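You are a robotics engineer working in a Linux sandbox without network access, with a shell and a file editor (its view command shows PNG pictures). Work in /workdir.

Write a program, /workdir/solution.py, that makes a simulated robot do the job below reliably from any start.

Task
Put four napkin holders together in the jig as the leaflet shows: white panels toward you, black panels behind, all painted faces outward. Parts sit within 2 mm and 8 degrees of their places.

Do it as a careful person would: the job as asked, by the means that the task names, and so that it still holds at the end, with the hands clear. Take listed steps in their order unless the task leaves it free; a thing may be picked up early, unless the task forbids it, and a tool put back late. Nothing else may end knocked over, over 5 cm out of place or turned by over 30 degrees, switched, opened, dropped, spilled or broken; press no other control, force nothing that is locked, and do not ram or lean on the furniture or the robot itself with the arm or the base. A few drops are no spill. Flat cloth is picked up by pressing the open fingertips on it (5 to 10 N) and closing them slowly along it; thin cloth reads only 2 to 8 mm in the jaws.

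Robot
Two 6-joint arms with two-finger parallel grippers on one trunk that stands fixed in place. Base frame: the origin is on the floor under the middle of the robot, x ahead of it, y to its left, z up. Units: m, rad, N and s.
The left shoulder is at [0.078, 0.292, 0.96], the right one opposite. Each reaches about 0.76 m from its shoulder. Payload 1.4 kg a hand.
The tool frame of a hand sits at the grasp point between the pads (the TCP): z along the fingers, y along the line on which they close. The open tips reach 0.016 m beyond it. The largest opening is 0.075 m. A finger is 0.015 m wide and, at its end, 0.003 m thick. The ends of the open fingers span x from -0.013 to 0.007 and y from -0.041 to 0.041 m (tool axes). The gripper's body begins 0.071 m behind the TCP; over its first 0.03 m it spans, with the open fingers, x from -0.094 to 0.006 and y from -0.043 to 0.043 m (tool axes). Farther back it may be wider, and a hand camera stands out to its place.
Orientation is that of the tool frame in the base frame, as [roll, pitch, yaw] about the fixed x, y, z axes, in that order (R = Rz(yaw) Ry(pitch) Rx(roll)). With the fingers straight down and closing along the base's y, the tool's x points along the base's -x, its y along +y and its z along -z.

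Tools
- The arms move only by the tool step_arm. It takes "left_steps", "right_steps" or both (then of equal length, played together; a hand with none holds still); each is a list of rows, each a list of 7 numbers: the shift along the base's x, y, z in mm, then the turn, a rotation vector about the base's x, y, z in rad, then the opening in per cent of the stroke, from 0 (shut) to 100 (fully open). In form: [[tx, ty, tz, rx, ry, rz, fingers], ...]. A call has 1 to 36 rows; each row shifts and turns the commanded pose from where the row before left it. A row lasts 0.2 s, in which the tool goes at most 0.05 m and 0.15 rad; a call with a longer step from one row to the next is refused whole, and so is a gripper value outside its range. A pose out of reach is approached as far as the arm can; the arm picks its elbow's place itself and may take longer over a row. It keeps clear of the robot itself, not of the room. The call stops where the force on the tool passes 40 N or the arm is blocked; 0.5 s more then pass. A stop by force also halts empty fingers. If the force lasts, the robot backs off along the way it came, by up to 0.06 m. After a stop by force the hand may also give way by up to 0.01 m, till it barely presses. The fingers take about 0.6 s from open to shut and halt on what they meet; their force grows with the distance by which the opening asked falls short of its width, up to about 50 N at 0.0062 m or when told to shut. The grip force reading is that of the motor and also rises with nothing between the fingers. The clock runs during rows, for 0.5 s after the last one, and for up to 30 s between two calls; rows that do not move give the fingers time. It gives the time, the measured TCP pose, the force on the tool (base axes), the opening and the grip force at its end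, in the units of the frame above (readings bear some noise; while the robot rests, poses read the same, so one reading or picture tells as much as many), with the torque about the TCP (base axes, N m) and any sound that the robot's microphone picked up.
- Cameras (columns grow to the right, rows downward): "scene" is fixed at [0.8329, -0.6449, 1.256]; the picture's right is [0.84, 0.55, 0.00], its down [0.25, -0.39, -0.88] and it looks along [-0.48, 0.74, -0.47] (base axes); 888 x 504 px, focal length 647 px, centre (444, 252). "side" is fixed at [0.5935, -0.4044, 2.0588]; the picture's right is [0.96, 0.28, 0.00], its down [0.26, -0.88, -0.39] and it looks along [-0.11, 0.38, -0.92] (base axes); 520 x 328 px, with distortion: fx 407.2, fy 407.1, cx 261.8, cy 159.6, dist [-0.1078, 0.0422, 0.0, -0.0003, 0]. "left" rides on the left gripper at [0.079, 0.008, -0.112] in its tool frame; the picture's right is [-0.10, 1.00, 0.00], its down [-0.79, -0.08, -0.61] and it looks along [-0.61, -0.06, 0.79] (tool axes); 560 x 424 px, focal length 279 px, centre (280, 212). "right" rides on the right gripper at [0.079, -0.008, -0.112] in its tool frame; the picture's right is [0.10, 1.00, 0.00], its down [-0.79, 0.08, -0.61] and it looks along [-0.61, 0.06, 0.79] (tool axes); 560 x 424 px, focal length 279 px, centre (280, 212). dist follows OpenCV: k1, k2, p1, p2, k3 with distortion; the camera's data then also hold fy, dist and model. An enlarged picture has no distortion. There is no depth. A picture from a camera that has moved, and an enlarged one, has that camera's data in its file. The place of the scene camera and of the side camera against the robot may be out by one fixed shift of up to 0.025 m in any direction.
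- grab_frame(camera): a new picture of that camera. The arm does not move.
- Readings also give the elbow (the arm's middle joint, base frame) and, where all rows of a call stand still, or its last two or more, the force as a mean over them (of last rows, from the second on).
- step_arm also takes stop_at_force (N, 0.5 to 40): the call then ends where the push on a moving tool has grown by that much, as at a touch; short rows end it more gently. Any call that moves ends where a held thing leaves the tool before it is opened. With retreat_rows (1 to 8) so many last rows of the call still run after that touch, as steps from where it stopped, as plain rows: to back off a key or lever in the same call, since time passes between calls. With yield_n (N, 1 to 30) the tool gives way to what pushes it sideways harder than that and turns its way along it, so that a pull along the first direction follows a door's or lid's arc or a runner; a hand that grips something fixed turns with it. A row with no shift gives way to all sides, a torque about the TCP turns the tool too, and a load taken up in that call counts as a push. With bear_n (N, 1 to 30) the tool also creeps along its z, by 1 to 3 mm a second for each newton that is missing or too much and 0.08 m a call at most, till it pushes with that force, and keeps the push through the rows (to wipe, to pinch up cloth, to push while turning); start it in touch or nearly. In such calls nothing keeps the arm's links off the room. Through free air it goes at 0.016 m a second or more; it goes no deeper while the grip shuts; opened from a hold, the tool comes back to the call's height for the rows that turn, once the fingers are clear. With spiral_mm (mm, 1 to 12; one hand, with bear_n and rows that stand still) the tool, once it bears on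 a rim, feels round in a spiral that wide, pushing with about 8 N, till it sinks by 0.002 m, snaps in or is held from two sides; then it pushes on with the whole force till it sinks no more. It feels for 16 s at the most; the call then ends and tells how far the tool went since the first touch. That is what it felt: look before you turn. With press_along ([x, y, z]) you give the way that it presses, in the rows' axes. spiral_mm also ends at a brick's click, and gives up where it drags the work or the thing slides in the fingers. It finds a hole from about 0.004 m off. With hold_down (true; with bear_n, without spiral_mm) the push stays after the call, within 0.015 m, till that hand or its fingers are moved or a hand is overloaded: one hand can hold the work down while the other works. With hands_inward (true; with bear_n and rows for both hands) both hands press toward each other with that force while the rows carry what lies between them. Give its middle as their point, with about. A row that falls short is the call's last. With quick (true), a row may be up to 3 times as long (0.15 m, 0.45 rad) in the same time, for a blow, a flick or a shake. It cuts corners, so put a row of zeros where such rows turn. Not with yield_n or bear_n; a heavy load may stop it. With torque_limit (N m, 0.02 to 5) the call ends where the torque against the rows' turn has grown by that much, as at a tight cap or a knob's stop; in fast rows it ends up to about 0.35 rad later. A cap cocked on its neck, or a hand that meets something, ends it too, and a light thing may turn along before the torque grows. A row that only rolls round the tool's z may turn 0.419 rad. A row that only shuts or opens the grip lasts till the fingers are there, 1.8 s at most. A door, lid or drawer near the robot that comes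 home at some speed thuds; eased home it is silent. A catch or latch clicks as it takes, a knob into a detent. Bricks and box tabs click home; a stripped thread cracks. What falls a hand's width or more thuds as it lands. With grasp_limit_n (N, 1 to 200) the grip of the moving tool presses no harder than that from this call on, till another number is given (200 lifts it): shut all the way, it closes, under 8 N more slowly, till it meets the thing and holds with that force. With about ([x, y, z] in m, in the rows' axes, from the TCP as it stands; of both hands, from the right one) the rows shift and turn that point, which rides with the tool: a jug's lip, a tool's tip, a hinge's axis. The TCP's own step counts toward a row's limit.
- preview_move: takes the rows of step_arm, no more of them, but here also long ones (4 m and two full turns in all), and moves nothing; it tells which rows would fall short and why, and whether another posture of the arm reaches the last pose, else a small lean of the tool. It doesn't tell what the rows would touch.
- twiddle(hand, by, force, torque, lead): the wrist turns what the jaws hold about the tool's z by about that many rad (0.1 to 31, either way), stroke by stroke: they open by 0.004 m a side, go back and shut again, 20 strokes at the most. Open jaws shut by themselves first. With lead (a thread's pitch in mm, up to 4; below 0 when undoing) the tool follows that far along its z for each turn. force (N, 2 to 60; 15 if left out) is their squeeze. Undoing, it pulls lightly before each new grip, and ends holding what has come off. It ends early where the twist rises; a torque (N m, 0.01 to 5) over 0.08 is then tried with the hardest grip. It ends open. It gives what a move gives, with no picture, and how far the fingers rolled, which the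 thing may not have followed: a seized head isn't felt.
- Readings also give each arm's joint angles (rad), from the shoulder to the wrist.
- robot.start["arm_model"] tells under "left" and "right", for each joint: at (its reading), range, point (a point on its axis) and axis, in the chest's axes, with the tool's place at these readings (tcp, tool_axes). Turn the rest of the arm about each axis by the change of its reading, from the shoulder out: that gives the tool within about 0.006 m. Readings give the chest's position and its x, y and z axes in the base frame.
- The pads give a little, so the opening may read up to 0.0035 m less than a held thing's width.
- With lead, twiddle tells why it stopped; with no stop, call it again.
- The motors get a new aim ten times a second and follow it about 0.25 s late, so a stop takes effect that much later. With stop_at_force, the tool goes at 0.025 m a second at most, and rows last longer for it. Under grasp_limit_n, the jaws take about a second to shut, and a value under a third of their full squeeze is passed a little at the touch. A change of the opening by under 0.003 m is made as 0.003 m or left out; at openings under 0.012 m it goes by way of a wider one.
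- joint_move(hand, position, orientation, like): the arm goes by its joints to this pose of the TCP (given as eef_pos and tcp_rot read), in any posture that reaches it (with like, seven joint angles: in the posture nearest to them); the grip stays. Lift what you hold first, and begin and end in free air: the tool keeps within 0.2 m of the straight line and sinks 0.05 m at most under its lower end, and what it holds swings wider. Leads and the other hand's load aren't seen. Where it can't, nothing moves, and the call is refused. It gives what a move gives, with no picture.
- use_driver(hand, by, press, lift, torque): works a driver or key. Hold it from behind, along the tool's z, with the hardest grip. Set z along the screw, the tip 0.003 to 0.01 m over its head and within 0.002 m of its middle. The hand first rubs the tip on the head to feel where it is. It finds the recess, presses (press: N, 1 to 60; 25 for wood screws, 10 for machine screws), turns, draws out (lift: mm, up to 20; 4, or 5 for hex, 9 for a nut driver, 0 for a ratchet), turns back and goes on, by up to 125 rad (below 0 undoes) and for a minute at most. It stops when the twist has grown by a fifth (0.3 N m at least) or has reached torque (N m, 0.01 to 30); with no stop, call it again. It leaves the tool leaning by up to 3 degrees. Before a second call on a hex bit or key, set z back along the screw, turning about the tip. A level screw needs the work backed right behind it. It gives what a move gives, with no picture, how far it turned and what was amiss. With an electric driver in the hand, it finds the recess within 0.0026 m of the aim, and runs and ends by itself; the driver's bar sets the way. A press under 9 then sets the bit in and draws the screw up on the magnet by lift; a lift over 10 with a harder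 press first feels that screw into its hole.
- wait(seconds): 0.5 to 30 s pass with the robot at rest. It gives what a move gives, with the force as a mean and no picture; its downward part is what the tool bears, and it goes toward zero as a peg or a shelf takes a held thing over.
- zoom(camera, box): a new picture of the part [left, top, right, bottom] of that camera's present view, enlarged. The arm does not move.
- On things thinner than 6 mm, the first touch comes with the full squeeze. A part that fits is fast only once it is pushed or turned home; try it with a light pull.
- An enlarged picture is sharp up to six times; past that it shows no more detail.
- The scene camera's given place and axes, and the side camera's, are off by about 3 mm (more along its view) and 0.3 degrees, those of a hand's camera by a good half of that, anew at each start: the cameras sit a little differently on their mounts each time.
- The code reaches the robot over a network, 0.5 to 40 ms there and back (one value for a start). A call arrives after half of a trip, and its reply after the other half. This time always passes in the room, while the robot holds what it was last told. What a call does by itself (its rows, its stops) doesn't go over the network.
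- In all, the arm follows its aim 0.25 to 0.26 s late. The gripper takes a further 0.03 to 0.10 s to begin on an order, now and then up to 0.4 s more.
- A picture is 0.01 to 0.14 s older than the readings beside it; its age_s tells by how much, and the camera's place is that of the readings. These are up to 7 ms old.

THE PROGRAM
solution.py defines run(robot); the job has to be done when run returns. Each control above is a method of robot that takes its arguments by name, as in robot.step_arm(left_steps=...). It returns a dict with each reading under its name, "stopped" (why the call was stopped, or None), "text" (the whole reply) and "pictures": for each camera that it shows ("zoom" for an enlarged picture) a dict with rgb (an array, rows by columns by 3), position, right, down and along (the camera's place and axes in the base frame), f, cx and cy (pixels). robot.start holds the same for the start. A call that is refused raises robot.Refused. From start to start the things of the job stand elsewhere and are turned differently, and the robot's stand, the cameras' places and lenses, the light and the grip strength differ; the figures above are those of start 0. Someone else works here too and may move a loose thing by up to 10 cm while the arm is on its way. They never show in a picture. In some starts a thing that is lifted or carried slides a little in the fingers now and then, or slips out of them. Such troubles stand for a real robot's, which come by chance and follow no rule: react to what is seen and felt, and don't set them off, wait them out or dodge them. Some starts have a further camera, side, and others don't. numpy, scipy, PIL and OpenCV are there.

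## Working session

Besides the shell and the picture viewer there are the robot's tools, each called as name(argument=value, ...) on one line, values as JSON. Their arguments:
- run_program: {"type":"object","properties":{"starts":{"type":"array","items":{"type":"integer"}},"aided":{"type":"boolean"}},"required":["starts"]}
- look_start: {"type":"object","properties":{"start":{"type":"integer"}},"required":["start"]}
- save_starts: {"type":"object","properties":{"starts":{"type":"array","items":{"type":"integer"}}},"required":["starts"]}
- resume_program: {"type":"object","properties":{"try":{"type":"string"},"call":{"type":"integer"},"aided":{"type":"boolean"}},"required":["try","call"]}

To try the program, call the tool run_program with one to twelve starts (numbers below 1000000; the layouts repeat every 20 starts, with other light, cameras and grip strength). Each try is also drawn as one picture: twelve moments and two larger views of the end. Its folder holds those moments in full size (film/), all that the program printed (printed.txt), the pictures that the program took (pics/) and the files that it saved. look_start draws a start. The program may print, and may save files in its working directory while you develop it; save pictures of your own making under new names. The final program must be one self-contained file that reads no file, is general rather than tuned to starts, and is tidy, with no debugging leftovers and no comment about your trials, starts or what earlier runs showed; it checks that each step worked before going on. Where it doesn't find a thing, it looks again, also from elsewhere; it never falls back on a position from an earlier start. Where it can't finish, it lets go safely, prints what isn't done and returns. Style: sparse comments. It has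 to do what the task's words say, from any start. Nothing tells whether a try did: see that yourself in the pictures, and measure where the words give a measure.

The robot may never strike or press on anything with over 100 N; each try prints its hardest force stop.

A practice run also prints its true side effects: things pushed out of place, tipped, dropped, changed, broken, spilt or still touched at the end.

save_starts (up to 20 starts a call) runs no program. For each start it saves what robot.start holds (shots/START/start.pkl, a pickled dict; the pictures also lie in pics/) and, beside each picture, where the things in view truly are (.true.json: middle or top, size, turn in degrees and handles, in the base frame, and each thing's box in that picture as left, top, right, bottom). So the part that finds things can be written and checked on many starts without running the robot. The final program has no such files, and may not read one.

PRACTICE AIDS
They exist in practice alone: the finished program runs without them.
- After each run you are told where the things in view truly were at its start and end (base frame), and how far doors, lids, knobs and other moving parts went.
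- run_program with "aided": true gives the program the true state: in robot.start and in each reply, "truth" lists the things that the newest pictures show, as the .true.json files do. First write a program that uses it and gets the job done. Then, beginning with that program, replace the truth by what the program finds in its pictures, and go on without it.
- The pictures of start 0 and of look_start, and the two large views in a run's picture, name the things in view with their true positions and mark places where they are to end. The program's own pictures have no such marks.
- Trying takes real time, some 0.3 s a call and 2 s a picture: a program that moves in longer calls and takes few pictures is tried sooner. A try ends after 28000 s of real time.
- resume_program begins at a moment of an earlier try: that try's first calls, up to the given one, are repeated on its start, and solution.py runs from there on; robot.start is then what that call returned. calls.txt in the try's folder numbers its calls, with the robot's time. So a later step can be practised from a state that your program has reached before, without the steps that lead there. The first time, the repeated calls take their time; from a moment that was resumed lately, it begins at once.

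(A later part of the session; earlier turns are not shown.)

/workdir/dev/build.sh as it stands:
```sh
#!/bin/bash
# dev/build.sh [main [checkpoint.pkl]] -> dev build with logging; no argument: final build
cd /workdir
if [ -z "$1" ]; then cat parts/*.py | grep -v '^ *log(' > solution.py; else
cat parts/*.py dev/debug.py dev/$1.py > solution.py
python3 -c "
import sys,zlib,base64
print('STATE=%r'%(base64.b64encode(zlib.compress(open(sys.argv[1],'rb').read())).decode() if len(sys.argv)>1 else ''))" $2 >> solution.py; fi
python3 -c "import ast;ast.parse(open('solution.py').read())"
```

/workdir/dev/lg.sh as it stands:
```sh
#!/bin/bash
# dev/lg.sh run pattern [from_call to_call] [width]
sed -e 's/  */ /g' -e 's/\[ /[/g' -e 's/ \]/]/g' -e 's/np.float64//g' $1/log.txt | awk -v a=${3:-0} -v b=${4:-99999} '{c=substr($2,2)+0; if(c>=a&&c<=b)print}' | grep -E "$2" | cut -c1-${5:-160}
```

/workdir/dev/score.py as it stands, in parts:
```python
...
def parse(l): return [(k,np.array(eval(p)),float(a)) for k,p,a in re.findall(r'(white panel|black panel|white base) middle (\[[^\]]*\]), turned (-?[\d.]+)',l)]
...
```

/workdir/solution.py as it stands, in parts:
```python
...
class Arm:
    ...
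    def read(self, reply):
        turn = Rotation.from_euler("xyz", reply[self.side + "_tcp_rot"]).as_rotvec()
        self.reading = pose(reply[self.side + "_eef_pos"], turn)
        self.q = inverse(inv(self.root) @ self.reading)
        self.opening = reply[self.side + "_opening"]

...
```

run_program(starts=[250,251,252,253,254,255,256,257,258,259,262,268])

```text
start 250: the program ran to its end; ended at 1329 s after 752 calls; force stops 0; side effects: none; picture: runs/051_start250/film.png
truly, at the start (base frame, m): white panel middle [0.257, 0.158, 0.783], turned -45.0 degrees; white panel middle [0.291, 0.192, 0.783], turned -45.0 degrees; white panel middle [0.324, 0.226, 0.783], turned -45.0 degrees; white panel middle [0.358, 0.26, 0.783], turned -45.0 degrees; white base middle [0.491, 0.172, 0.756], turned 164.0 degrees; white base middle [0.389, 0.126, 0.759], turned 146.0 degrees; black panel middle [0.582, -0.168, 0.783], turned -45.0 degrees; black panel middle [0.616, -0.134, 0.783], turned -45.0 degrees; black panel middle [0.65, -0.1, 0.783], turned -45.0 degrees; black panel middle [0.683, -0.066, 0.783], turned -45.0 degrees; white base middle [0.517, -0.22, 0.743], turned 57.0 degrees; white base middle [0.644, -0.275, 0.75], turned 159.0 degrees; leaflet middle [0.651, 0.319, 0.873], turned -39.0 degrees
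truly, at the end (base frame, m): white panel middle [0.444, 0.109, 0.789], turned -45.0 degrees; white panel middle [0.535, 0.019, 0.789], turned -45.0 degrees; white panel middle [0.378, 0.045, 0.789], turned -45.0 degrees; white panel middle [0.469, -0.047, 0.789], turned -45.0 degrees; white base middle [0.458, 0.124, 0.755], turned 135.0 degrees; white base middle [0.393, 0.059, 0.755], turned 135.0 degrees; black panel middle [0.498, -0.018, 0.789], turned 135.0 degrees; black panel middle [0.407, 0.074, 0.789], turned 135.0 degrees; black panel middle [0.563, 0.048, 0.789], turned 135.0 degrees; black panel middle [0.472, 0.138, 0.789], turned 135.0 degrees; white base middle [0.483, -0.032, 0.755], turned -45.0 degrees; white base middle [0.549, 0.033, 0.755], turned 135.0 degrees; leaflet middle [0.651, 0.319, 0.873], turned -39.0 degrees
DONE
cpu 137 setbacks: []

start 251: the program ran to its end; ended at 1462 s after 813 calls; force stops 0; side effects: none; picture: runs/051_start251/film.png
truly, at the start (base frame, m): white panel middle [0.257, 0.158, 0.783], turned -45.0 degrees; white panel middle [0.291, 0.192, 0.783], turned -45.0 degrees; white panel middle [0.325, 0.226, 0.783], turned -45.0 degrees; white panel middle [0.358, 0.26, 0.783], turned -45.0 degrees; white base middle [0.506, 0.185, 0.743], turned 138.0 degrees; white base middle [0.317, 0.363, 0.752], turned -131.0 degrees; black panel middle [0.582, -0.168, 0.783], turned -45.0 degrees; black panel middle [0.616, -0.134, 0.783], turned -45.0 degrees; black panel middle [0.649, -0.1, 0.783], turned -45.0 degrees; black panel middle [0.683, -0.066, 0.783], turned -45.0 degrees; white base middle [0.78, -0.207, 0.754], turned -142.0 degrees; white base middle [0.497, -0.1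, 0.759], turned -140.0 degrees; leaflet middle [0.64, 0.307, 0.873], turned -49.0 degrees
truly, at the end (base frame, m): white panel middle [0.444, 0.109, 0.789], turned -45.0 degrees; white panel middle [0.534, 0.018, 0.789], turned -45.0 degrees; white panel middle [0.379, 0.044, 0.789], turned -45.0 degrees; white panel middle [0.469, -0.047, 0.789], turned -45.0 degrees; white base middle [0.548, 0.032, 0.755], turned 135.0 degrees; white base middle [0.458, 0.124, 0.755], turned 135.0 degrees; black panel middle [0.497, -0.018, 0.789], turned 135.0 degrees; black panel middle [0.407, 0.072, 0.789], turned 135.0 degrees; black panel middle [0.563, 0.047, 0.789], turned 135.0 degrees; black panel middle [0.472, 0.138, 0.789], turned 135.0 degrees; white base middle [0.483, -0.033, 0.755], turned -45.0 degrees; white base middle [0.393, 0.058, 0.755], turned -45.0 degrees; leaflet middle [0.64, 0.307, 0.873], turned -49.0 degrees
DONE
cpu 161 setbacks: []

start 252: the program ran to its end; ended at 1471 s after 787 calls; force stops 0; side effects: none; picture: runs/051_start252/film.png
truly, at the start (base frame, m): white panel middle [0.257, 0.158, 0.783], turned -45.0 degrees; white panel middle [0.291, 0.192, 0.783], turned -45.0 degrees; white panel middle [0.324, 0.226, 0.783], turned -45.0 degrees; white panel middle [0.358, 0.26, 0.783], turned -45.0 degrees; white base middle [0.281, 0.016, 0.743], turned -67.0 degrees; white base middle [0.237, 0.344, 0.758], turned -46.0 degrees; black panel middle [0.582, -0.168, 0.783], turned -45.0 degrees; black panel middle [0.616, -0.134, 0.783], turned -45.0 degrees; black panel middle [0.65, -0.1, 0.783], turned -45.0 degrees; black panel middle [0.683, -0.066, 0.783], turned -45.0 degrees; white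 base middle [0.756, -0.298, 0.752], turned -47.0 degrees; white base middle [0.455, -0.18, 0.743], turned 121.0 degrees
truly, at the end (base frame, m): white panel middle [0.444, 0.11, 0.789], turned -45.0 degrees; white panel middle [0.535, 0.019, 0.789], turned -45.0 degrees; white panel middle [0.379, 0.045, 0.789], turned -45.0 degrees; white panel middle [0.469, -0.047, 0.789], turned -45.0 degrees; white base middle [0.393, 0.058, 0.755], turned -45.0 degrees; white base middle [0.458, 0.124, 0.755], turned -45.0 degrees; black panel middle [0.498, -0.018, 0.789], turned 135.0 degrees; black panel middle [0.407, 0.073, 0.789], turned 135.0 degrees; black panel middle [0.563, 0.048, 0.789], turned 135.0 degrees; black panel middle [0.472, 0.138, 0.789], turned 135.0 degrees; white base middle [0.548, 0.033, 0.755], turned -45.0 degrees; white base middle [0.483, -0.032, 0.755], turned -45.0 degrees
DONE
cpu 160 setbacks: ['c116 the base part lies badly in the hand']

start 253: the program ran to its end; ended at 1415 s after 767 calls; force stops 0; side effects: none; picture: runs/051_start253/film.png
truly, at the start (base frame, m): white panel middle [0.221, 0.264, 0.783], turned -45.0 degrees; white panel middle [0.255, 0.298, 0.783], turned -45.0 degrees; white panel middle [0.289, 0.332, 0.783], turned -45.0 degrees; white panel middle [0.323, 0.366, 0.783], turned -45.0 degrees; white base middle [0.43, 0.305, 0.756], turned 40.0 degrees; white base middle [0.262, 0.498, 0.744], turned 41.0 degrees; black panel middle [0.546, -0.062, 0.783], turned -45.0 degrees; black panel middle [0.58, -0.028, 0.783], turned -45.0 degrees; black panel middle [0.614, 0.006, 0.783], turned -45.0 degrees; black panel middle [0.648, 0.04, 0.783], turned -45.0 degrees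; white base middle [0.61, -0.199, 0.745], turned 18.0 degrees; white base middle [0.47, 0.056, 0.759], turned 125.0 degrees; leaflet middle [0.606, 0.424, 0.873], turned -35.0 degrees
truly, at the end (base frame, m): white panel middle [0.434, 0.06, 0.789], turned -45.0 degrees; white panel middle [0.408, 0.216, 0.789], turned -45.0 degrees; white panel middle [0.499, 0.125, 0.789], turned -45.0 degrees; white panel middle [0.343, 0.151, 0.789], turned -45.0 degrees; white base middle [0.422, 0.231, 0.755], turned -45.0 degrees; white base middle [0.513, 0.14, 0.755], turned -45.0 degrees; black panel middle [0.462, 0.089, 0.789], turned 135.0 degrees; black panel middle [0.372, 0.18, 0.789], turned 135.0 degrees; black panel middle [0.527, 0.154, 0.789], turned 135.0 degrees; black panel middle [0.436, 0.245, 0.789], turned 135.0 degrees; white base middle [0.357, 0.165, 0.755], turned 135.0 degrees; white base middle [0.448, 0.074, 0.755], turned 135.0 degrees; leaflet middle [0.606, 0.424, 0.873], turned -35.0 degrees
DONE
cpu 132 setbacks: ['c152 a base part lies out of reach', 'c433 the back left white panel seems to have left its place']

start 254: the program ran to its end; ended at 1349 s after 746 calls; force stops 0; side effects: none; picture: runs/051_start254/film.png
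truly, at the start (base frame, m): white panel middle [0.221, 0.264, 0.783], turned -45.0 degrees; white panel middle [0.255, 0.298, 0.783], turned -45.0 degrees; white panel middle [0.289, 0.332, 0.783], turned -45.0 degrees; white panel middle [0.323, 0.366, 0.783], turned -45.0 degrees; white base middle [0.353, 0.161, 0.759], turned -22.0 degrees; white base middle [0.271, 0.511, 0.743], turned -131.0 degrees; black panel middle [0.546, -0.062, 0.783], turned -45.0 degrees; black panel middle [0.58, -0.028, 0.783], turned -45.0 degrees; black panel middle [0.614, 0.006, 0.783], turned -45.0 degrees; black panel middle [0.648, 0.04, 0.783], turned -45.0 degrees; white base middle [0.753, -0.19, 0.743], turned 41.0 degrees; white base middle [0.491, 0.072, 0.759], turned -131.0 degrees; leaflet middle [0.697, 0.302, 0.873], turned -60.0 degrees
truly, at the end (base frame, m): white panel middle [0.408, 0.215, 0.789], turned -45.0 degrees; white panel middle [0.343, 0.151, 0.789], turned -45.0 degrees; white panel middle [0.499, 0.125, 0.789], turned -45.0 degrees; white panel middle [0.433, 0.059, 0.789], turned -45.0 degrees; white base middle [0.357, 0.165, 0.755], turned -45.0 degrees; white base middle [0.448, 0.074, 0.755], turned 135.0 degrees; black panel middle [0.463, 0.088, 0.789], turned 135.0 degrees; black panel middle [0.372, 0.18, 0.789], turned 135.0 degrees; black panel middle [0.528, 0.154, 0.789], turned 135.0 degrees; black panel middle [0.436, 0.245, 0.789], turned 135.0 degrees; white base middle [0.513, 0.139, 0.755], turned -45.0 degrees; white base middle [0.422, 0.23, 0.755], turned 135.0 degrees
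DONE
cpu 131 setbacks: []

start 255: the program ran to its end; ended at 1340 s after 714 calls; force stops 0; side effects: none; picture: runs/051_start255/film.png
truly, at the start (base frame, m): white panel middle [0.257, 0.158, 0.783], turned -45.0 degrees; white panel middle [0.291, 0.192, 0.783], turned -45.0 degrees; white panel middle [0.325, 0.226, 0.783], turned -45.0 degrees; white panel middle [0.358, 0.26, 0.783], turned -45.0 degrees; white base middle [0.333, 0.041, 0.757], turned 53.0 degrees; white base middle [0.471, 0.117, 0.759], turned -95.0 degrees; black panel middle [0.582, -0.168, 0.783], turned -45.0 degrees; black panel middle [0.616, -0.134, 0.783], turned -45.0 degrees; black panel middle [0.649, -0.1, 0.783], turned -45.0 degrees; black panel middle [0.683, -0.066, 0.783], turned -45.0 degrees; white base middle [0.708, -0.321, 0.755], turned -68.0 degrees; white base middle [0.545, -0.247, 0.743], turned -162.0 degrees; leaflet middle [0.714, 0.203, 0.873], turned -62.0 degrees
truly, at the end (base frame, m): white panel middle [0.378, 0.045, 0.789], turned -46.0 degrees; white panel middle [0.444, 0.109, 0.789], turned -45.0 degrees; white panel middle [0.534, 0.019, 0.789], turned -45.0 degrees; white panel middle [0.469, -0.047, 0.789], turned -45.0 degrees; white base middle [0.393, 0.059, 0.755], turned 134.0 degrees; white base middle [0.458, 0.123, 0.755], turned -45.0 degrees; black panel middle [0.498, -0.018, 0.789], turned 135.0 degrees; black panel middle [0.407, 0.073, 0.789], turned 134.0 degrees; black panel middle [0.563, 0.047, 0.789], turned 135.0 degrees; black panel middle [0.472, 0.138, 0.789], turned 135.0 degrees; white base middle [0.549, 0.033, 0.755], turned -45.0 degrees; white base middle [0.483, -0.032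, 0.755], turned 135.0 degrees
DONE
cpu 137 setbacks: []

start 256: the program ran to its end; ended at 1273 s after 685 calls; force stops 0; side effects: none; picture: runs/051_start256/film.png
truly, at the start (base frame, m): white panel middle [0.257, 0.228, 0.783], turned -45.0 degrees; white panel middle [0.291, 0.262, 0.783], turned -45.0 degrees; white panel middle [0.325, 0.296, 0.783], turned -45.0 degrees; white panel middle [0.358, 0.33, 0.783], turned -45.0 degrees; white base middle [0.363, 0.199, 0.759], turned -135.0 degrees; white base middle [0.344, 0.421, 0.743], turned -57.0 degrees; black panel middle [0.582, -0.097, 0.783], turned -45.0 degrees; black panel middle [0.616, -0.063, 0.783], turned -45.0 degrees; black panel middle [0.649, -0.029, 0.783], turned -45.0 degrees; black panel middle [0.683, 0.005, 0.783], turned -45.0 degrees; white base middle [0.411, -0.052, 0.743], turned -117.0 degrees; white base middle [0.477, 0.059, 0.759], turned -166.0 degrees; leaflet middle [0.683, 0.326, 0.873], turned -44.0 degrees
truly, at the end (base frame, m): white panel middle [0.443, 0.181, 0.789], turned -45.0 degrees; white panel middle [0.378, 0.115, 0.789], turned -45.0 degrees; white panel middle [0.535, 0.089, 0.789], turned -45.0 degrees; white panel middle [0.469, 0.024, 0.789], turned -45.0 degrees; white base middle [0.457, 0.195, 0.755], turned 135.0 degrees; white base middle [0.549, 0.104, 0.755], turned -45.0 degrees; black panel middle [0.498, 0.053, 0.789], turned 135.0 degrees; black panel middle [0.406, 0.144, 0.789], turned 135.0 degrees; black panel middle [0.563, 0.118, 0.789], turned 135.0 degrees; black panel middle [0.472, 0.209, 0.789], turned 135.0 degrees; white base middle [0.392, 0.129, 0.755], turned -45.0 degrees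; white base middle [0.483, 0.038, 0.755], turned 135.0 degrees
DONE
cpu 153 setbacks: []

start 257: the program ran to its end; ended at 1615 s after 820 calls; force stops 0; side effects: none; picture: runs/051_start257/film.png
truly, at the start (base frame, m): white panel middle [0.221, 0.264, 0.783], turned -45.0 degrees; white panel middle [0.255, 0.298, 0.783], turned -45.0 degrees; white panel middle [0.289, 0.332, 0.783], turned -45.0 degrees; white panel middle [0.323, 0.366, 0.783], turned -45.0 degrees; white base middle [0.239, 0.13, 0.743], turned 40.0 degrees; white base middle [0.322, 0.462, 0.743], turned 145.0 degrees; black panel middle [0.546, -0.062, 0.783], turned -45.0 degrees; black panel middle [0.58, -0.028, 0.783], turned -45.0 degrees; black panel middle [0.614, 0.006, 0.783], turned -45.0 degrees; black panel middle [0.648, 0.04, 0.783], turned -45.0 degrees; white base middle [0.525, -0.134, 0.743], turned 107.0 degrees; white base middle [0.723, -0.132, 0.756], turned 61.0 degrees; leaflet middle [0.702, 0.256, 0.873], turned -39.0 degrees
truly, at the end (base frame, m): white panel middle [0.433, 0.06, 0.789], turned -45.0 degrees; white panel middle [0.408, 0.216, 0.789], turned -45.0 degrees; white panel middle [0.498, 0.125, 0.789], turned -45.0 degrees; white panel middle [0.343, 0.15, 0.789], turned -45.0 degrees; white base middle [0.422, 0.23, 0.755], turned 135.0 degrees; white base middle [0.447, 0.074, 0.755], turned 135.0 degrees; black panel middle [0.462, 0.088, 0.789], turned 135.0 degrees; black panel middle [0.372, 0.178, 0.789], turned 135.0 degrees; black panel middle [0.527, 0.154, 0.789], turned 135.0 degrees; black panel middle [0.437, 0.244, 0.789], turned 135.0 degrees; white base middle [0.357, 0.164, 0.755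], turned -45.0 degrees; white base middle [0.513, 0.139, 0.755], turned -45.0 degrees
DONE
cpu 152 setbacks: ['c122 a base part is no longer where it was']

start 258: the program ran to its end; ended at 1073 s after 613 calls; force stops 0; side effects: none; picture: runs/051_start258/film.png
truly, at the start (base frame, m): white panel middle [0.393, -0.07, 0.783], turned -90.0 degrees; white panel middle [0.441, -0.07, 0.783], turned -90.0 degrees; white panel middle [0.489, -0.07, 0.783], turned -90.0 degrees; white panel middle [0.537, -0.07, 0.783], turned -90.0 degrees; white base middle [0.419, 0.075, 0.758], turned -88.0 degrees; white base middle [0.623, -0.012, 0.743], turned -46.0 degrees; black panel middle [0.392, -0.53, 0.783], turned -90.0 degrees; black panel middle [0.44, -0.53, 0.783], turned -90.0 degrees; black panel middle [0.488, -0.53, 0.783], turned -90.0 degrees; black panel middle [0.536, -0.53, 0.783], turned -90.0 degrees; white base middle [0.394, -0.76, 0.751], turned -106.0 degrees; white base middle [0.499, -0.385, 0.759], turned 121.0 degrees
truly, at the end (base frame, m): white panel middle [0.491, -0.235, 0.789], turned -90.0 degrees; white panel middle [0.491, -0.364, 0.789], turned -90.0 degrees; white panel middle [0.399, -0.236, 0.789], turned -90.0 degrees; white panel middle [0.399, -0.365, 0.789], turned -90.0 degrees; white base middle [0.51, -0.364, 0.755], turned 90.0 degrees; white base middle [0.511, -0.235, 0.755], turned -90.0 degrees; black panel middle [0.439, -0.365, 0.789], turned 90.0 degrees; black panel middle [0.44, -0.236, 0.789], turned 90.0 degrees; black panel middle [0.531, -0.364, 0.789], turned 90.0 degrees; black panel middle [0.532, -0.235, 0.789], turned 90.0 degrees; white base middle [0.419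, -0.236, 0.755], turned 90.0 degrees; white base middle [0.419, -0.364, 0.755], turned 90.0 degrees
DONE
cpu 114 setbacks: ['c370 a white part is no longer where it was']

start 259: the program ran to its end; ended at 1595 s after 862 calls; force stops 0; side effects: none; picture: runs/051_start259/film.png
truly, at the start (base frame, m): white panel middle [0.257, 0.158, 0.783], turned -45.0 degrees; white panel middle [0.291, 0.192, 0.783], turned -45.0 degrees; white panel middle [0.325, 0.226, 0.783], turned -45.0 degrees; white panel middle [0.358, 0.26, 0.783], turned -45.0 degrees; white base middle [0.436, 0.117, 0.759], turned -99.0 degrees; white base middle [0.238, 0.344, 0.758], turned -47.0 degrees; black panel middle [0.582, -0.168, 0.783], turned -45.0 degrees; black panel middle [0.616, -0.134, 0.783], turned -45.0 degrees; black panel middle [0.649, -0.1, 0.783], turned -45.0 degrees; black panel middle [0.683, -0.066, 0.783], turned -45.0 degrees; white base middle [0.495, -0.075, 0.759], turned 173.0 degrees; white base middle [0.803, -0.261, 0.751], turned 69.0 degrees; leaflet middle [0.582, 0.251, 0.873], turned -37.0 degrees
truly, at the end (base frame, m): white panel middle [0.444, 0.11, 0.789], turned -46.0 degrees; white panel middle [0.534, 0.018, 0.789], turned -45.0 degrees; white panel middle [0.378, 0.045, 0.789], turned -45.0 degrees; white panel middle [0.47, -0.046, 0.789], turned -45.0 degrees; white base middle [0.393, 0.059, 0.755], turned -45.0 degrees; white base middle [0.458, 0.123, 0.755], turned -45.0 degrees; black panel middle [0.498, -0.018, 0.789], turned 135.0 degrees; black panel middle [0.407, 0.073, 0.789], turned 135.0 degrees; black panel middle [0.563, 0.047, 0.789], turned 135.0 degrees; black panel middle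 [0.472, 0.138, 0.789], turned 134.0 degrees; white base middle [0.483, -0.032, 0.755], turned 135.0 degrees; white base middle [0.548, 0.033, 0.755], turned -45.0 degrees; leaflet middle [0.582, 0.251, 0.873], turned -37.0 degrees
DONE
cpu 183 setbacks: ['c745 a white part is no longer where it was']

start 262: the program ran to its end; ended at 1616 s after 900 calls; force stops 0; side effects: none; picture: runs/051_start262/film.png
truly, at the start (base frame, m): white panel middle [0.257, 0.158, 0.783], turned -45.0 degrees; white panel middle [0.291, 0.192, 0.783], turned -45.0 degrees; white panel middle [0.324, 0.226, 0.783], turned -45.0 degrees; white panel middle [0.358, 0.26, 0.783], turned -45.0 degrees; white base middle [0.437, 0.162, 0.759], turned -116.0 degrees; white base middle [0.354, 0.347, 0.743], turned -23.0 degrees; black panel middle [0.582, -0.168, 0.783], turned -45.0 degrees; black panel middle [0.616, -0.134, 0.783], turned -45.0 degrees; black panel middle [0.65, -0.1, 0.783], turned -45.0 degrees; black panel middle [0.683, -0.066, 0.783], turned -45.0 degrees; white base middle [0.559, -0.26, 0.743], turned -125.0 degrees; white base middle [0.72, -0.305, 0.756], turned -87.0 degrees; leaflet middle [0.688, 0.185, 0.873], turned -52.0 degrees
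truly, at the end (base frame, m): white panel middle [0.443, 0.109, 0.789], turned -45.0 degrees; white panel middle [0.534, 0.019, 0.789], turned -45.0 degrees; white panel middle [0.378, 0.044, 0.789], turned -45.0 degrees; white panel middle [0.469, -0.046, 0.789], turned -45.0 degrees; white base middle [0.392, 0.058, 0.755], turned 135.0 degrees; white base middle [0.457, 0.124, 0.755], turned -45.0 degrees; black panel middle [0.498, -0.017, 0.789], turned 135.0 degrees; black panel middle [0.407, 0.072, 0.789], turned 135.0 degrees; black panel middle [0.563, 0.048, 0.789], turned 135.0 degrees; black panel middle [0.472, 0.138, 0.789], turned 135.0 degrees; white base middle [0.484, -0.032, 0.755], turned 135.0 degrees; white base middle [0.548, 0.034, 0.755], turned -45.0 degrees
DONE
cpu 186 setbacks: ['c312 a base part is no longer where it was']

start 268: the program ran to its end; ended at 1663 s after 974 calls; force stops 0; side effects: none; picture: runs/051_start268/film.png
truly, at the start (base frame, m): white panel middle [0.221, 0.193, 0.783], turned -45.0 degrees; white panel middle [0.255, 0.227, 0.783], turned -45.0 degrees; white panel middle [0.289, 0.261, 0.783], turned -45.0 degrees; white panel middle [0.323, 0.295, 0.783], turned -45.0 degrees; white base middle [0.307, 0.067, 0.757], turned -162.0 degrees; white base middle [0.303, 0.396, 0.743], turned -46.0 degrees; black panel middle [0.546, -0.133, 0.783], turned -45.0 degrees; black panel middle [0.58, -0.099, 0.783], turned -45.0 degrees; black panel middle [0.614, -0.065, 0.783], turned -45.0 degrees; black panel middle [0.648, -0.031, 0.783], turned -45.0 degrees; white base middle [0.443, 0.033, 0.759], turned 170.0 degrees; white base middle [0.731, -0.106, 0.757], turned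 -145.0 degrees; leaflet middle [0.591, 0.261, 0.873], turned -50.0 degrees
truly, at the end (base frame, m): white panel middle [0.434, -0.011, 0.789], turned -45.0 degrees; white panel middle [0.407, 0.145, 0.789], turned -45.0 degrees; white panel middle [0.499, 0.054, 0.789], turned -45.0 degrees; white panel middle [0.343, 0.079, 0.789], turned -45.0 degrees; white base middle [0.357, 0.093, 0.755], turned 135.0 degrees; white base middle [0.448, 0.003, 0.755], turned -45.0 degrees; black panel middle [0.462, 0.017, 0.789], turned 135.0 degrees; black panel middle [0.371, 0.108, 0.789], turned 135.0 degrees; black panel middle [0.527, 0.082, 0.789], turned 135.0 degrees; black panel middle [0.436, 0.173, 0.789], turned 135.0 degrees; white base middle [0.422, 0.159, 0.755], turned 135.0 degrees; white base middle [0.513, 0.068, 0.755], turned 135.0 degrees; leaflet middle [0.591, 0.261, 0.873], turned -50.0 degrees
DONE
cpu 151 setbacks: ['c154 the right arm is held back', 'c436 the back left black panel seems to have left its place']
```

```bash
cd /workdir; cat dev/score.py | head -50; head -c 600 runs/051_start258/printed.txt; echo; find runs/051_start258 -maxdepth 1 -not -name 'o*.jpg' -not -name 'f*.pkl' -not -name 'k*.pkl'
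```

```text
"""python3 dev/score.py < pasted truth lines"""
import re,sys,numpy as np,math
txt=sys.stdin.read()
def parse(l): return [(k,np.array(eval(p)),float(a)) for k,p,a in re.findall(r'(white panel|black panel|white base) middle (\[[^\]]*\]), turned (-?[\d.]+)',l)]
for blk in txt.strip().split('\n'):
    name,c,rest=blk.split('|'); cx,cy,yaw=eval(c); yaw=math.radians(yaw)
    R=np.array([[math.cos(yaw),math.sin(yaw)],[-math.sin(yaw),math.cos(yaw)]])
    out=[]
    for k,p in zip('wwwwBBbbbbBB',np.array(eval(rest)).reshape(-1,2)):
        u,v=R@(p-[cx,cy]); vs=dict(w=[26,-66],b=[66,-26],B=[46,-46])[k]
        du=u-np.sign(u)*64; dv=min((v-x for x in vs),key=abs); out.append('%s(%.1f,%.1f)'%(k,du,dv))
    print(name,' '.join(out))
DONE
cpu 114 setbacks: ['c370 a white part is no longer where it was']

runs/051_start258
runs/051_start258/log.txt
runs/051_start258/film
runs/051_start258/calls.txt
runs/051_start258/solution.py
runs/051_start258/printed.txt
runs/051_start258/pics
runs/051_start258/film.png
```

```bash
cd /workdir && P="CHOOSE|GRIP|HOLD|INSERT|HAND_OVER|LAY_DOWN|STROKE|FINAL|RIGHT|INSPECT|SETBACK|STOP"; echo 258; dev/lg.sh runs/051_start258 "$P|CAND|LAND" 345 420 130; echo 259; dev/lg.sh runs/051_start259 "$P|CAND|LAND" 715 790 130; echo 253;  dev/lg.sh runs/051_start253 "$P" 120 190 130; dev/lg.sh runs/051_start253 "$P|VERIFY" 425 445 130
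```

```text
258
 572.0 c347 LAND [-0.14 0.71 5.25 0.05 -0.09 -0.38]
 576.3 c350 LAND [-0.28 -0.06 0.62 -0.02 -0.14 0.2]
 582.3 c355 FINAL err [-0.24 0. 0.06 -0.14 0.06 0.04]
 582.3 c355 CHOOSE white [-230. -24. 11.5 0. 0. 0.] [(-1.3), (3.9), (9.2)] ('right', array([0. , 0. , 57. , -179.61, -0. , 11.77])
 611.1 c367 GRIP err [-0.25 0.03 -1.29 -0.03 -0.19 -0.05]
 616.2 c370 SETBACK a white part is no longer where it was
 616.9 c372 STOP stopped in row 1 (right hand): the held thing left the tool; the commanded pose is now the measured one
 656.8 c382 CAND [-241.44 -20.03 97.67 0.28 175.29 -11.81] 0.28 65 20.0
 656.8 c382 CAND [-235.62 -24.55 21.68 -0.88 -4.06 0.87] 0.54 98 14.0
 656.8 c382 CAND [-185.07 12.55 40.96 -51.49 -60.84 77.4] 0.15 24 -0.0
 656.8 c382 CAND [-250.64 7.09 60.08 -78.82 78.12 -57.28] 0.12 20 0.2
 656.8 c382 CAND [-243.73 -24.09 15.99 -0.1 6.32 0.23] 0.89 116 6.8
 656.8 c382 CAND [65.38 22.32 16.14 2.53 2.95 1.44] 0.23 10 -2.3
 656.8 c382 CAND [-65.19 -64.71 17.41 -2.74 -4.33 -1.86] 0.19 17 -2.5
 656.8 c382 CHOOSE white [-243.73 -24.09 15.99 -0.1 6.32 0.23] [(4.0), (9.3), (-61.1)] ('right', array([-13. , 0. , 57. , -178.46,
 680.1 c393 GRIP err [-0.53 -0.21 -0.51 0. 0.06 0.09]
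 685.2 c396 HOLD right [-13.49 0. 56.54 178.45 0. -23.59] [0.55]
 685.2 c396 INSERT right white
 716.8 c419 LAND [0.17 -0.03 0.17 -0.14 0.05 0.04]
259
1343.3 c718 FINAL err [0. 0.3 0.41 -4.54 -0.05 -0.11]
1343.3 c718 RIGHT black
1358.6 c732 CHOOSE white [-230. 24. 11.5 0. 0. 0.] [(2.9), (7.7)] ('left', array([0., 0., 57., 0., 165., 0.]), array([0.5]))
1380.0 c742 GRIP err [0.28 0.09 -0.03 -0.11 -0.06 0.06]
1384.9 c745 STOP stopped in row 5 (left hand): the held thing left the tool; the commanded pose is now the measured one
1384.9 c745 SETBACK a white part is no longer where it was
1393.5 c750 CAND [-228.56 23.48 12.01 -3.03 -0.04 -0.09] 0.86 101 6.8
1393.5 c750 CAND [-228.47 27.08 80.8 0.31 -179.69 4.7] 0.43 77 11.7
1393.5 c750 CAND [-183.33 23.02 70.76 21.17 -89.81 -22.36] 0.21 33 20.0
1393.5 c750 CAND [-246.95 29.83 64.41 25.62 78.52 19.23] 0.22 33 15.4
1393.5 c750 CAND [-228.61 23.68 11.96 -2.9 0.04 0.] 0.85 100 6.8
1393.5 c750 CAND [-228.4 27.06 80.89 0.23 -179.73 4.38] 0.42 76 11.8
1393.5 c750 CAND [-273.72 21.29 69.94 19.67 89.89 19.99] 0.23 37 20.0
1393.5 c750 CAND [-209.69 25.2 70.68 23.28 -87.29 -23.15] 0.28 42 19.4
1393.5 c750 CAND [-229.27 -24.44 11.48 0.77 1.28 0.44] 0.07 5 5.5
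1393.5 c750 CAND [-228.61 23.63 12.02 -2.89 0. -0.08] 0.86 100 6.9
1393.5 c750 CHOOSE white [-228.56 23.48 12.01 -3.03 -0.04 -0.09] [(8.0), (-56.9)] ('left', array([-13., 0., 57., 0., 165., 0.]), a
1414.0 c758 GRIP err [0.54 -0.13 0.51 0.19 -0.31 -0.09]
1419.0 c761 HOLD left [-12.47 0. 56.81 0. 165.05 -0.] [0.21 inf]
1419.0 c761 INSERT left white
1446.5 c778 LAND [0.06 -0.12 0.37 0.02 -0.26 -0.18]
1452.3 c783 FINAL err [-0.3 -0.1 0.32 -2.49 -0.05 -0.43]
1452.3 c783 RIGHT white
253
 198.8 c122 CHOOSE base [-31.74 -160.69 5.5 0. -0. -179.93] [(-59.6), (40.5)] ('left', array([0. , -0. , 11.3, -180. , 0. , 0.]), 
 222.8 c133 GRIP err [-0.15 -0.55 -0.25 0.18 0.27 -0.14]
 226.8 c137 HOLD left [0.16 0.02 10.94 -179.91 0.21 -0.42] [0.62 0.17]
 226.8 c137 INSERT left base
 244.6 c152 FINAL err [-0.57 0.41 -0.1 0.11 -0.18 0.08]
 244.6 c152 CHOOSE base [-365.9 121.07 3.69 -3.86 0.08 86.44] [(40.8)] None
 244.6 c152 SETBACK a base part lies out of reach
 261.3 c156 CHOOSE base [-366.15 122.28 7.87 -1.83 2.41 86.16] [(-58.8)] ('left', array([2.19, 0. , 11.91, 0. , 173.5 , 0.]), arra
 271.6 c164 GRIP err [-0.09 0.32 -0.09 0.04 0.16 0.16]
 275.5 c168 HOLD left [2.59 -0.01 11.51 -0.2 173.36 0.19] [0.3]
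 275.5 c168 INSERT left base
 307.2 c190 FINAL err [0.12 0.34 0.18 0.1 0.02 -0.03]
 307.2 c190 CHOOSE black [230. 72. 11.5 0. 0. 0.] [(184.6), (88.6), (-7.3), (-103.2)] ('left', array([0. , 0. , 57. , 0. , 127.5, 
 723.5 c433 VERIFY white back left True [0. 2.52 0.09 2.03 -0.01 -0.]
 723.5 c433 SETBACK the back left white panel seems to have left its place
 723.5 c433 INSPECT
 759.8 c445 VERIFY white back left True [0.06 -0.26 -0.29 -0.41 -0.04 -0.07]
 759.8 c445 VERIFY black back right True [-0.09 -0.26 0.02 -0.52 -0.23 0.19]
 759.8 c445 VERIFY black back left True [-0.11 0.1 0.2 0.01 0.06 0.19]
 759.8 c445 CHOOSE white [-230. 24. 11.5 0. 0. 0.] [(33.7), (3.5), (7.9)] ('left', array([-13., 0., 57., 0., 150., 0.]), array([1.
```

```bash
cd /workdir && cat parts/a_head.py parts/c_vision.py
```

```text
"""Assemble four napkin holders in their jig.

Everything is planned in the station frame: origin on the table under the jig's middle,
x along the panels, y away from the robot, z up.
"""
import contextlib
import functools
import itertools
import math

import cv2
import numpy as np
from scipy.ndimage import gaussian_filter1d, maximum_filter, maximum_filter1d, minimum_filter, uniform_filter
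from scipy.sparse.csgraph import dijkstra
from scipy.spatial import ConvexHull
from scipy.spatial.transform import Rotation

MM = 0.001
DEG = math.pi / 180
inv = np.linalg.inv
norm = np.linalg.norm
random = np.random.default_rng(0)


class Setback(Exception):
    """A step did not work out."""


# ---------------------------------------------------------------- poses

def pose(position=(0, 0, 0), turn=(0, 0, 0)):
    T = np.eye(4)
    T[:3, :3] = Rotation.from_rotvec(turn).as_matrix()
    T[:3, 3] = position
    return T


def shift(x=0.0, y=0.0, z=0.0):
    T = np.zeros(np.broadcast(x, y, z).shape + (4, 4)) + np.eye(4)
    T[..., 0, 3], T[..., 1, 3], T[..., 2, 3] = x, y, z
    return T


def rot(axis, angle):
    i, j = {"x": (1, 2), "y": (2, 0), "z": (0, 1)}[axis]
    T = np.zeros(np.shape(angle) + (4, 4)) + np.eye(4)
    T[..., i, i] = T[..., j, j] = np.cos(angle)
    T[..., j, i], T[..., i, j] = np.sin(angle), -np.sin(angle)
    return T


def carry(T, points):
    if T.ndim == 2:
        return np.asarray(points) @ T[:3, :3].T + T[:3, 3]
    return np.asarray(points) @ T[:, :3, :3].transpose(0, 2, 1) + T[:, None, :3, 3]


def nudged(T, step):
    """T shifted by step[:3] and turned about its own origin by step[3:], in the outer axes."""
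    out = pose(T[:3, 3] + step[:3], step[3:])
    out[:3, :3] = out[:3, :3] @ T[:3, :3]
    return out


def gap(A, B):
    """The step that nudges A into B."""
    return np.r_[B[:3, 3] - A[:3, 3], Rotation.from_matrix(B[:3, :3] @ A[:3, :3].T).as_rotvec()]


def amiss(A, B):
    """One length for how far two poses differ."""
    step = gap(A, B)
    return norm(step[:3]) + 0.04 * norm(step[3:])


def spread(shift_mm, turn_deg, frame=np.eye(4)):
    """Covariance of a nudge, from standard deviations along the frame's axes."""
    sigma = np.r_[np.ones(3) * shift_mm * MM, np.ones(3) * turn_deg * DEG]
    axes = np.kron(np.eye(2), frame[:3, :3])
    return axes @ np.diag(sigma ** 2) @ axes.T


def grid(*ticks):
    """All combinations of the ticks, one array for each."""
    return np.array(np.meshgrid(*ticks, indexing="ij"), float).reshape(len(ticks), -1)

# ---------------------------------------------------------------- fitting shapes to pictures

HUES = np.float32(2.2 * np.eye(3) - 0.5)


class View:
    """A picture, its lens and the camera's pose."""

    def __init__(self, picture):
        self.rgb = np.ascontiguousarray(picture["rgb"][..., :3], np.float32)
        self.size = np.array(self.rgb.shape[1::-1])
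        self.f = picture["f"]
        self.centre = np.array([picture["cx"], picture["cy"]]) - 0.5
        axes = np.array([picture[k] for k in ("right", "down", "along")]).T
        self.stated = pose(picture["position"], Rotation.from_matrix(axes).as_rotvec())
        self.T = self.stated
        self.covers = []

    def project(self, points):
        local = (np.asarray(points) - self.T[:3, 3]) @ self.T[:3, :3]
        depth = local[..., 2]
        return self.centre + self.f * local[..., :2] / np.maximum(depth, 1e-3)[..., None], depth

    def rays(self, pixels):
        flat = (pixels - self.centre) / self.f
        return flat @ self.T[:3, :2].T + self.T[:3, 2]

    def box(self, points, least=100):
        """The part of the picture, in its own proportions, that holds these points."""
        pixels = np.clip(self.project(points)[0], 0, self.size)
        extent = self.size * np.clip((np.ptp(pixels, axis=0) / self.size).max() * 1.15, least / self.size[0], 1)
        corner = np.clip((pixels.min(0) + pixels.max(0) - extent) / 2, 0, self.size - extent)
        return np.r_[corner, corner + extent]

    def holds(self, pixels, margin=0):
        return np.all((pixels >= margin) & (pixels <= self.size - 1 - margin), axis=-1)

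    def sample(self, pixels, blur=0.0):
        image = cv2.GaussianBlur(self.rgb, (0, 0), blur) if blur else self.rgb
        return cv2.remap(image, pixels.astype(np.float32), None, cv2.INTER_LINEAR, borderMode=cv2.BORDER_REPLICATE)

    def cast(self, pixels, bodies):
        """Depth, colour and index of the body that each pixel meets first."""
        flat = pixels.reshape(-1, 2)
        rays = self.rays(flat)
        depth = np.where(rays[:, 2] < 0, self.T[2, 3] / np.maximum(-rays[:, 2], 1e-9), 1e9)
        colour = np.tile(np.float32(GREEN), (len(flat), 1))
        owner = np.full(len(flat), -1)
        for index, body in enumerate(bodies):
            eye = carry(inv(body.T), self.T[:3, 3])
            for solid in body.solids:
                corners, ahead = self.project(carry(body.T, solid.corners))
                if ahead.max() <= 0:
                    continue
                near = np.arange(len(flat))
                if ahead.min() > 1e-3:
                    low, high = corners.min(0), corners.max(0)
                    if np.any(high < -50) or np.any(low > self.size + 50):
                        continue
                    x, y = flat.T
                    near = np.flatnonzero((x >= low[0]) & (x <= high[0]) & (y >= low[1]) & (y <= high[1]))
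                normals = body.T[:3, :3] @ solid.normals.T
                slope = rays[near] @ normals
                reach = (solid.offsets - solid.normals @ eye) / np.where(slope == 0, 1e-12, slope)
                entry = np.where(slope < 0, reach, -np.inf)
                first = entry.max(1)
                hit = (first > 0) & (first < depth[near]) & (first <= np.where(slope >= 0, reach, np.inf).min(1))
                depth[near[hit]] = first[hit]
                light = SHADE + (1 - SHADE) * np.maximum(normals[2, :, None], 0)
                colour[near[hit]] = (light * solid.colours)[entry[hit].argmax(1)]
                owner[near[hit]] = index
        shape = pixels.shape[:-1]
        return depth.reshape(shape), colour.reshape(*shape, 3), owner.reshape(shape)

    def overshoots(self, pixels, depth):
        """Whether pixels that see this deep look past the table."""
        x, y, _ = np.moveaxis(self.T[:3, 3] + depth[..., None] * self.rays(pixels), -1, 0)
        return (y < TABLE_EDGE - 0.02) | (y > 0.35) | (abs(x) > TABLE_END + 0.1)

    def shows(self, points, bodies, slack=1 * MM):
        pixels, depth = self.project(points)
        free = self.cast(pixels, bodies + self.covers)[0] > depth - slack
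        return free & self.holds(pixels) & (depth > 0.02)


def outline(view, body, spacing):
    """Points on the edges of a body that face the camera, and the edges' directions."""
    points, tangents = [np.zeros((0, 3))], [np.zeros((0, 3))]
    eye = carry(inv(body.T), view.T[:3, 3])
    for solid in body.solids:
        if not len(solid.edges):
            continue
        facing = solid.normals @ eye > solid.offsets
        edges = solid.edges[facing[solid.edges[:, 2]] | facing[solid.edges[:, 3]]]
        corners = carry(body.T, solid.corners)
        pixels, depth = view.project(corners)
        for a, b in edges[:, :2]:
            length = min(norm(pixels[a] - pixels[b]), 3000)
            if max(depth[a], depth[b]) > 0.02 and length > 7:
                count = max(1, round(length / spacing))
                share = (np.arange(count) + 0.5) / count
                points.append(corners[a] + share[:, None] * (corners[b] - corners[a]))
                tangents.append(np.tile(corners[b] - corners[a], (count, 1)))
    return np.vstack(points), np.vstack(tangents)


class Edges:
    """Visible edge points of some bodies, with how well the picture matches at each sideways slip."""

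    def __init__(self, view, targets, scene, reach, spacing=9):
        self.view = view
        step = max(0.5, reach / 20)
        found = [outline(view, body, spacing) for body in targets]
        points, tangents = (np.vstack(part) for part in zip(*found))
        seen = view.shows(points, scene, 0.4 * MM) & view.holds(view.project(points)[0], 5)
        points, tangents = points[seen], tangents[seen]
        pixels = view.project(points)[0]
        along = view.project(points + 1e-4 * tangents / norm(tangents, axis=1)[:, None])[0] - pixels
        along /= norm(along, axis=1)[:, None] + 1e-12
        across = along[:, ::-1] * [1, -1]

        window = np.hanning(18)[1:-1]
        line = pixels[:, None] + across[:, None] * (np.arange(-8, 9) * step)[:, None]
        depth, colour, owner = view.cast(line, scene + view.covers)
        expected = np.diff(gaussian_filter1d(colour @ HUES, 1.6, axis=1, mode="nearest"), axis=1)
        power = np.einsum("nkc,k->n", expected ** 2, window)
        keep = (power > 150) & np.all(owner < len(scene), axis=1)
        self.points, self.pixels, self.across = points[keep], pixels[keep], across[keep]
        # White on white may show no edge at all, and what lies beyond the table may have any colour.
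        self.pale = colour.min((1, 2))[keep] > 120
        self.remote = view.overshoots(line, depth).any(1)[keep]

        count = int(np.ceil(reach / step))
        self.step, self.slips = step, np.arange(-count, count + 1) * step
        self.match = self.strength = np.zeros((0, len(self.slips)))
        if not keep.any():
            return
        line = self.pixels[:, None] + self.across[:, None] * (np.arange(-8 - count, 9 + count) * step)[:, None]
        sideways = along[keep][:, None] * 2
        profile = view.sample(np.vstack([line - sideways, line, line + sideways]), 1.2 * step)
        profile = np.diff(profile.reshape(3, *line.shape[:2], 3).mean(0) @ HUES, axis=1)
        frames = np.lib.stride_tricks.sliding_window_view(profile, 16, axis=1)
        unit = expected[keep] * window[:, None] / np.sqrt(power[keep])[:, None, None]
        self.strength = np.einsum("nsck,nkc->ns", frames, unit)
        energy = np.einsum("nsck,k->ns", frames ** 2, window)
        self.match = self.strength / np.sqrt(energy + 12 + 0.02 * power[keep, None])

    def jacobian(self, pivot):
        """Sideways slip of each point, in pixels, for a nudge about the pivot."""
        view = self.view
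        depth = view.project(self.points)[1]
        axial = np.einsum("nk,nk->n", self.across, self.pixels - view.centre)
        pull = (view.f * self.across @ view.T[:3, :2].T - axial[:, None] * view.T[:3, 2]) / depth[:, None]
        return np.hstack([pull, np.cross(self.points - pivot, pull)])

    def peaks(self):
        """The best slip of each point and its weight."""
        middle = self.strength[:, 1:-1]
        summit = (middle >= self.strength[:, :-2]) & (middle > self.strength[:, 2:])
        merit = np.where(summit, self.match[:, 1:-1] - 0.2 * (self.slips[1:-1] / self.slips[-1]) ** 2, -1)
        best = merit.argmax(1) + 1
        rows = np.arange(len(best))
        low, top, high = (self.strength[rows, best + k] for k in (-1, 0, 1))
        fine = np.clip(0.5 * (high - low) / np.maximum(2 * top - low - high, 1e-9), -0.5, 0.5)
        weight = np.clip((self.match[rows, best] - 0.4) / 0.4, 0, 1) * summit[rows, best - 1]
        return self.slips[best] + fine * self.step, weight


def vote(sets, pivot, prior):
    """The nudge within the prior that most edge points agree on."""
    root = np.linalg.cholesky(prior + 1e-14 * np.eye(6))
    J = np.vstack([e.jacobian(pivot) / e.step for e in sets]) @ root
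    table = np.vstack([np.clip(e.match, 0, None) ** 2 for e in sets])
    table = np.pad(table, ((0, 0), (1, 1)))
    pick = np.linspace(0, len(J) - 1, min(len(J), 300)).astype(int)
    J, table = np.float32(J[pick]), table[pick]
    _, gains, axes = np.linalg.svd(J / math.sqrt(len(J)), full_matrices=False)
    middles = np.arange(len(J)) * table.shape[1] + table.shape[1] // 2

    def best(tries, width, count):
        wide = np.float32(gaussian_filter1d(maximum_filter1d(table, width, axis=1), width / 3, axis=1))
        slips = np.clip(np.rint(np.float32(tries) @ J.T), -(table.shape[1] // 2), table.shape[1] // 2)
        score = wide.ravel()[slips.astype(np.int32) + middles].mean(1) - 0.002 * (tries ** 2).sum(1)
        return tries[np.argsort(-score)[:count]]

    count = int(np.clip(40 * np.prod(np.maximum(gains, 1)), 1000, 20000))
    tries = best(random.normal(size=(count, 6)) * np.minimum(1.3, gains) @ axes, 5, 60)
    for width in (5, 5, 3, 3, 3, 3, 1, 1, 1):
        jitter = random.normal(size=(15 * len(tries), 6)) * np.minimum(0.7, 0.25 * (width + 0.5) / gains) @ axes
        tries = best(np.vstack([tries, np.repeat(tries, 15, axis=0) + jitter]), width, 20 + 8 * width)
    return root @ tries[0]


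class Fit:
    """Outcome of a fit: how many of the visible edge points agree, how many plainly do not, and what they pin down."""

    def __init__(self, count=0, total=0, against=0, information=None):
        self.count, self.total, self.against, self.information = count, total, against, information
        self.share = count / max(total, 1)


def fit(views, targets, scene, mover, put, prior, spacing):
    """Align the targets' edges with the pictures by giving the mover, a body or a view, new poses through put."""
    start, sense = mover.T, -1 if mover in views else 1
    sets = [Edges(view, targets, scene, 2, 2 * spacing) for view in views]
    J = np.vstack([e.jacobian(start[:3, 3]) for e in sets])
    if len(J) < 6:
        return Fit()
    doubt = np.percentile(np.sqrt(np.einsum("ni,ij,nj->n", J, prior, J)), 80)
    for scale in (1, 0.3):
        if doubt * scale > (1.5 if scale == 1 else 2.5):
            sets = [Edges(view, targets, scene, np.clip(3 * doubt * scale, 8, 70), 1.3 * spacing) for view in views]
            if sum(len(e.points) for e in sets) < 6:
                return Fit()
            put(nudged(mover.T, sense * vote(sets, mover.T[:3, 3], prior * scale ** 2)))
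    stiffness = inv(prior)
    for reach in (8, 5, 3) if doubt > 6 else (5, 3):
        sets = [Edges(view, targets, scene, reach, spacing) for view in views]
        J = sense * np.vstack([e.jacobian(mover.T[:3, 3]) for e in sets])
        if len(J) < 6:
            return Fit()
        slip, merit = (np.concatenate(part) for part in zip(*(e.peaks() for e in sets)))
        step = np.zeros(6)
        for width in np.geomspace(reach / 2, 0.5, 8):
            weight = merit / (1 + ((slip - J @ step) / width) ** 2) ** 2
            weight /= 0.5 ** 2 + weight.sum() * 0.06 ** 2
            information = J.T @ (J * weight[:, None])
            step = np.linalg.solve(information + stiffness, J.T @ (weight * slip) - stiffness @ gap(start, mover.T))
        put(nudged(mover.T, step))
    good = (abs(slip - J @ step) < np.maximum(1.0, 0.2 * MM * norm(J[:, :3], axis=1))) & (merit > 0.3)
    pale, remote = np.concatenate([e.pale for e in sets]), np.concatenate([e.remote for e in sets])
    return Fit(good.sum(), np.sum(good | ~pale), np.sum(~(good | pale | remote)), information)


def fit_body(views, body, scene, prior):
    scene = scene if body in scene else scene + [body]
    return fit(views, [body], scene, body, lambda T: setattr(body, "T", T), prior, 6)


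def fit_camera(view, targets, scene, prior):
    """Correct the camera's pose. What rides with the camera goes along."""
    def put(T):
        for cover in view.covers:
            if cover.rides:
                cover.T = T @ inv(view.T) @ cover.T
        view.T = T

    return fit([view], targets, scene, view, put, prior, 9)
```

```bash
cd /workdir && dev/build.sh && python3 - <<'EOF'
import ast,re,collections
src=open('solution.py').read(); tree=ast.parse(src)
defs=collections.Counter(); uses=collections.Counter()
for n in ast.walk(tree):
    if isinstance(n,(ast.FunctionDef,ast.ClassDef)): defs[n.name]+=1
    if isinstance(n,ast.Name): (uses if isinstance(n.ctx,ast.Load) else defs)[n.id]+=1
    if isinstance(n,ast.Attribute): (uses if isinstance(n.ctx,ast.Load) else defs)[n.attr]+=1
    if isinstance(n,ast.alias): defs[(n.asname or n.name)]+=1
    if isinstance(n,ast.arg): defs[n.arg]+=1
print('unused',[d for d in defs if not uses[d]])
import builtins
print('undefined',[n.id for n in ast.walk(tree) if isinstance(n,ast.Name) and isinstance(n.ctx,ast.Load) and n.id not in defs and not hasattr(builtins,n.id)])
# unused locals / params per function
for f in ast.walk(tree):
    if isinstance(f,ast.FunctionDef):
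        st={n.id for n in ast.walk(f) if isinstance(n,ast.Name) and not isinstance(n.ctx,ast.Load)}|{a.arg for a in f.args.args}
        ld={n.id for n in ast.walk(f) if isinstance(n,ast.Name) and isinstance(n.ctx,ast.Load)}
        if st-ld-{'_','self'}: print(f.name,st-ld)
print(len(src.splitlines()), max(map(len,src.splitlines())), sum(len(l)>120 for l in src.splitlines()), sum(l.strip().startswith('#') for l in src.splitlines()))
EOF
python3 -m pyflakes solution.py 2>&1 | head; grep -n "open(\|print(\|pickle\|truth" solution.py
```

```text
unused ['_']
undefined ['reason']
matches {'_', 'merit'}
2246 131 30 32
python3.13: No module named pyflakes
2242:        print(f"Stopped: {reason}.")
2246:    print(f"Not done: {', '.join(undone)}." if undone else "The four napkin holders are put together.")
```

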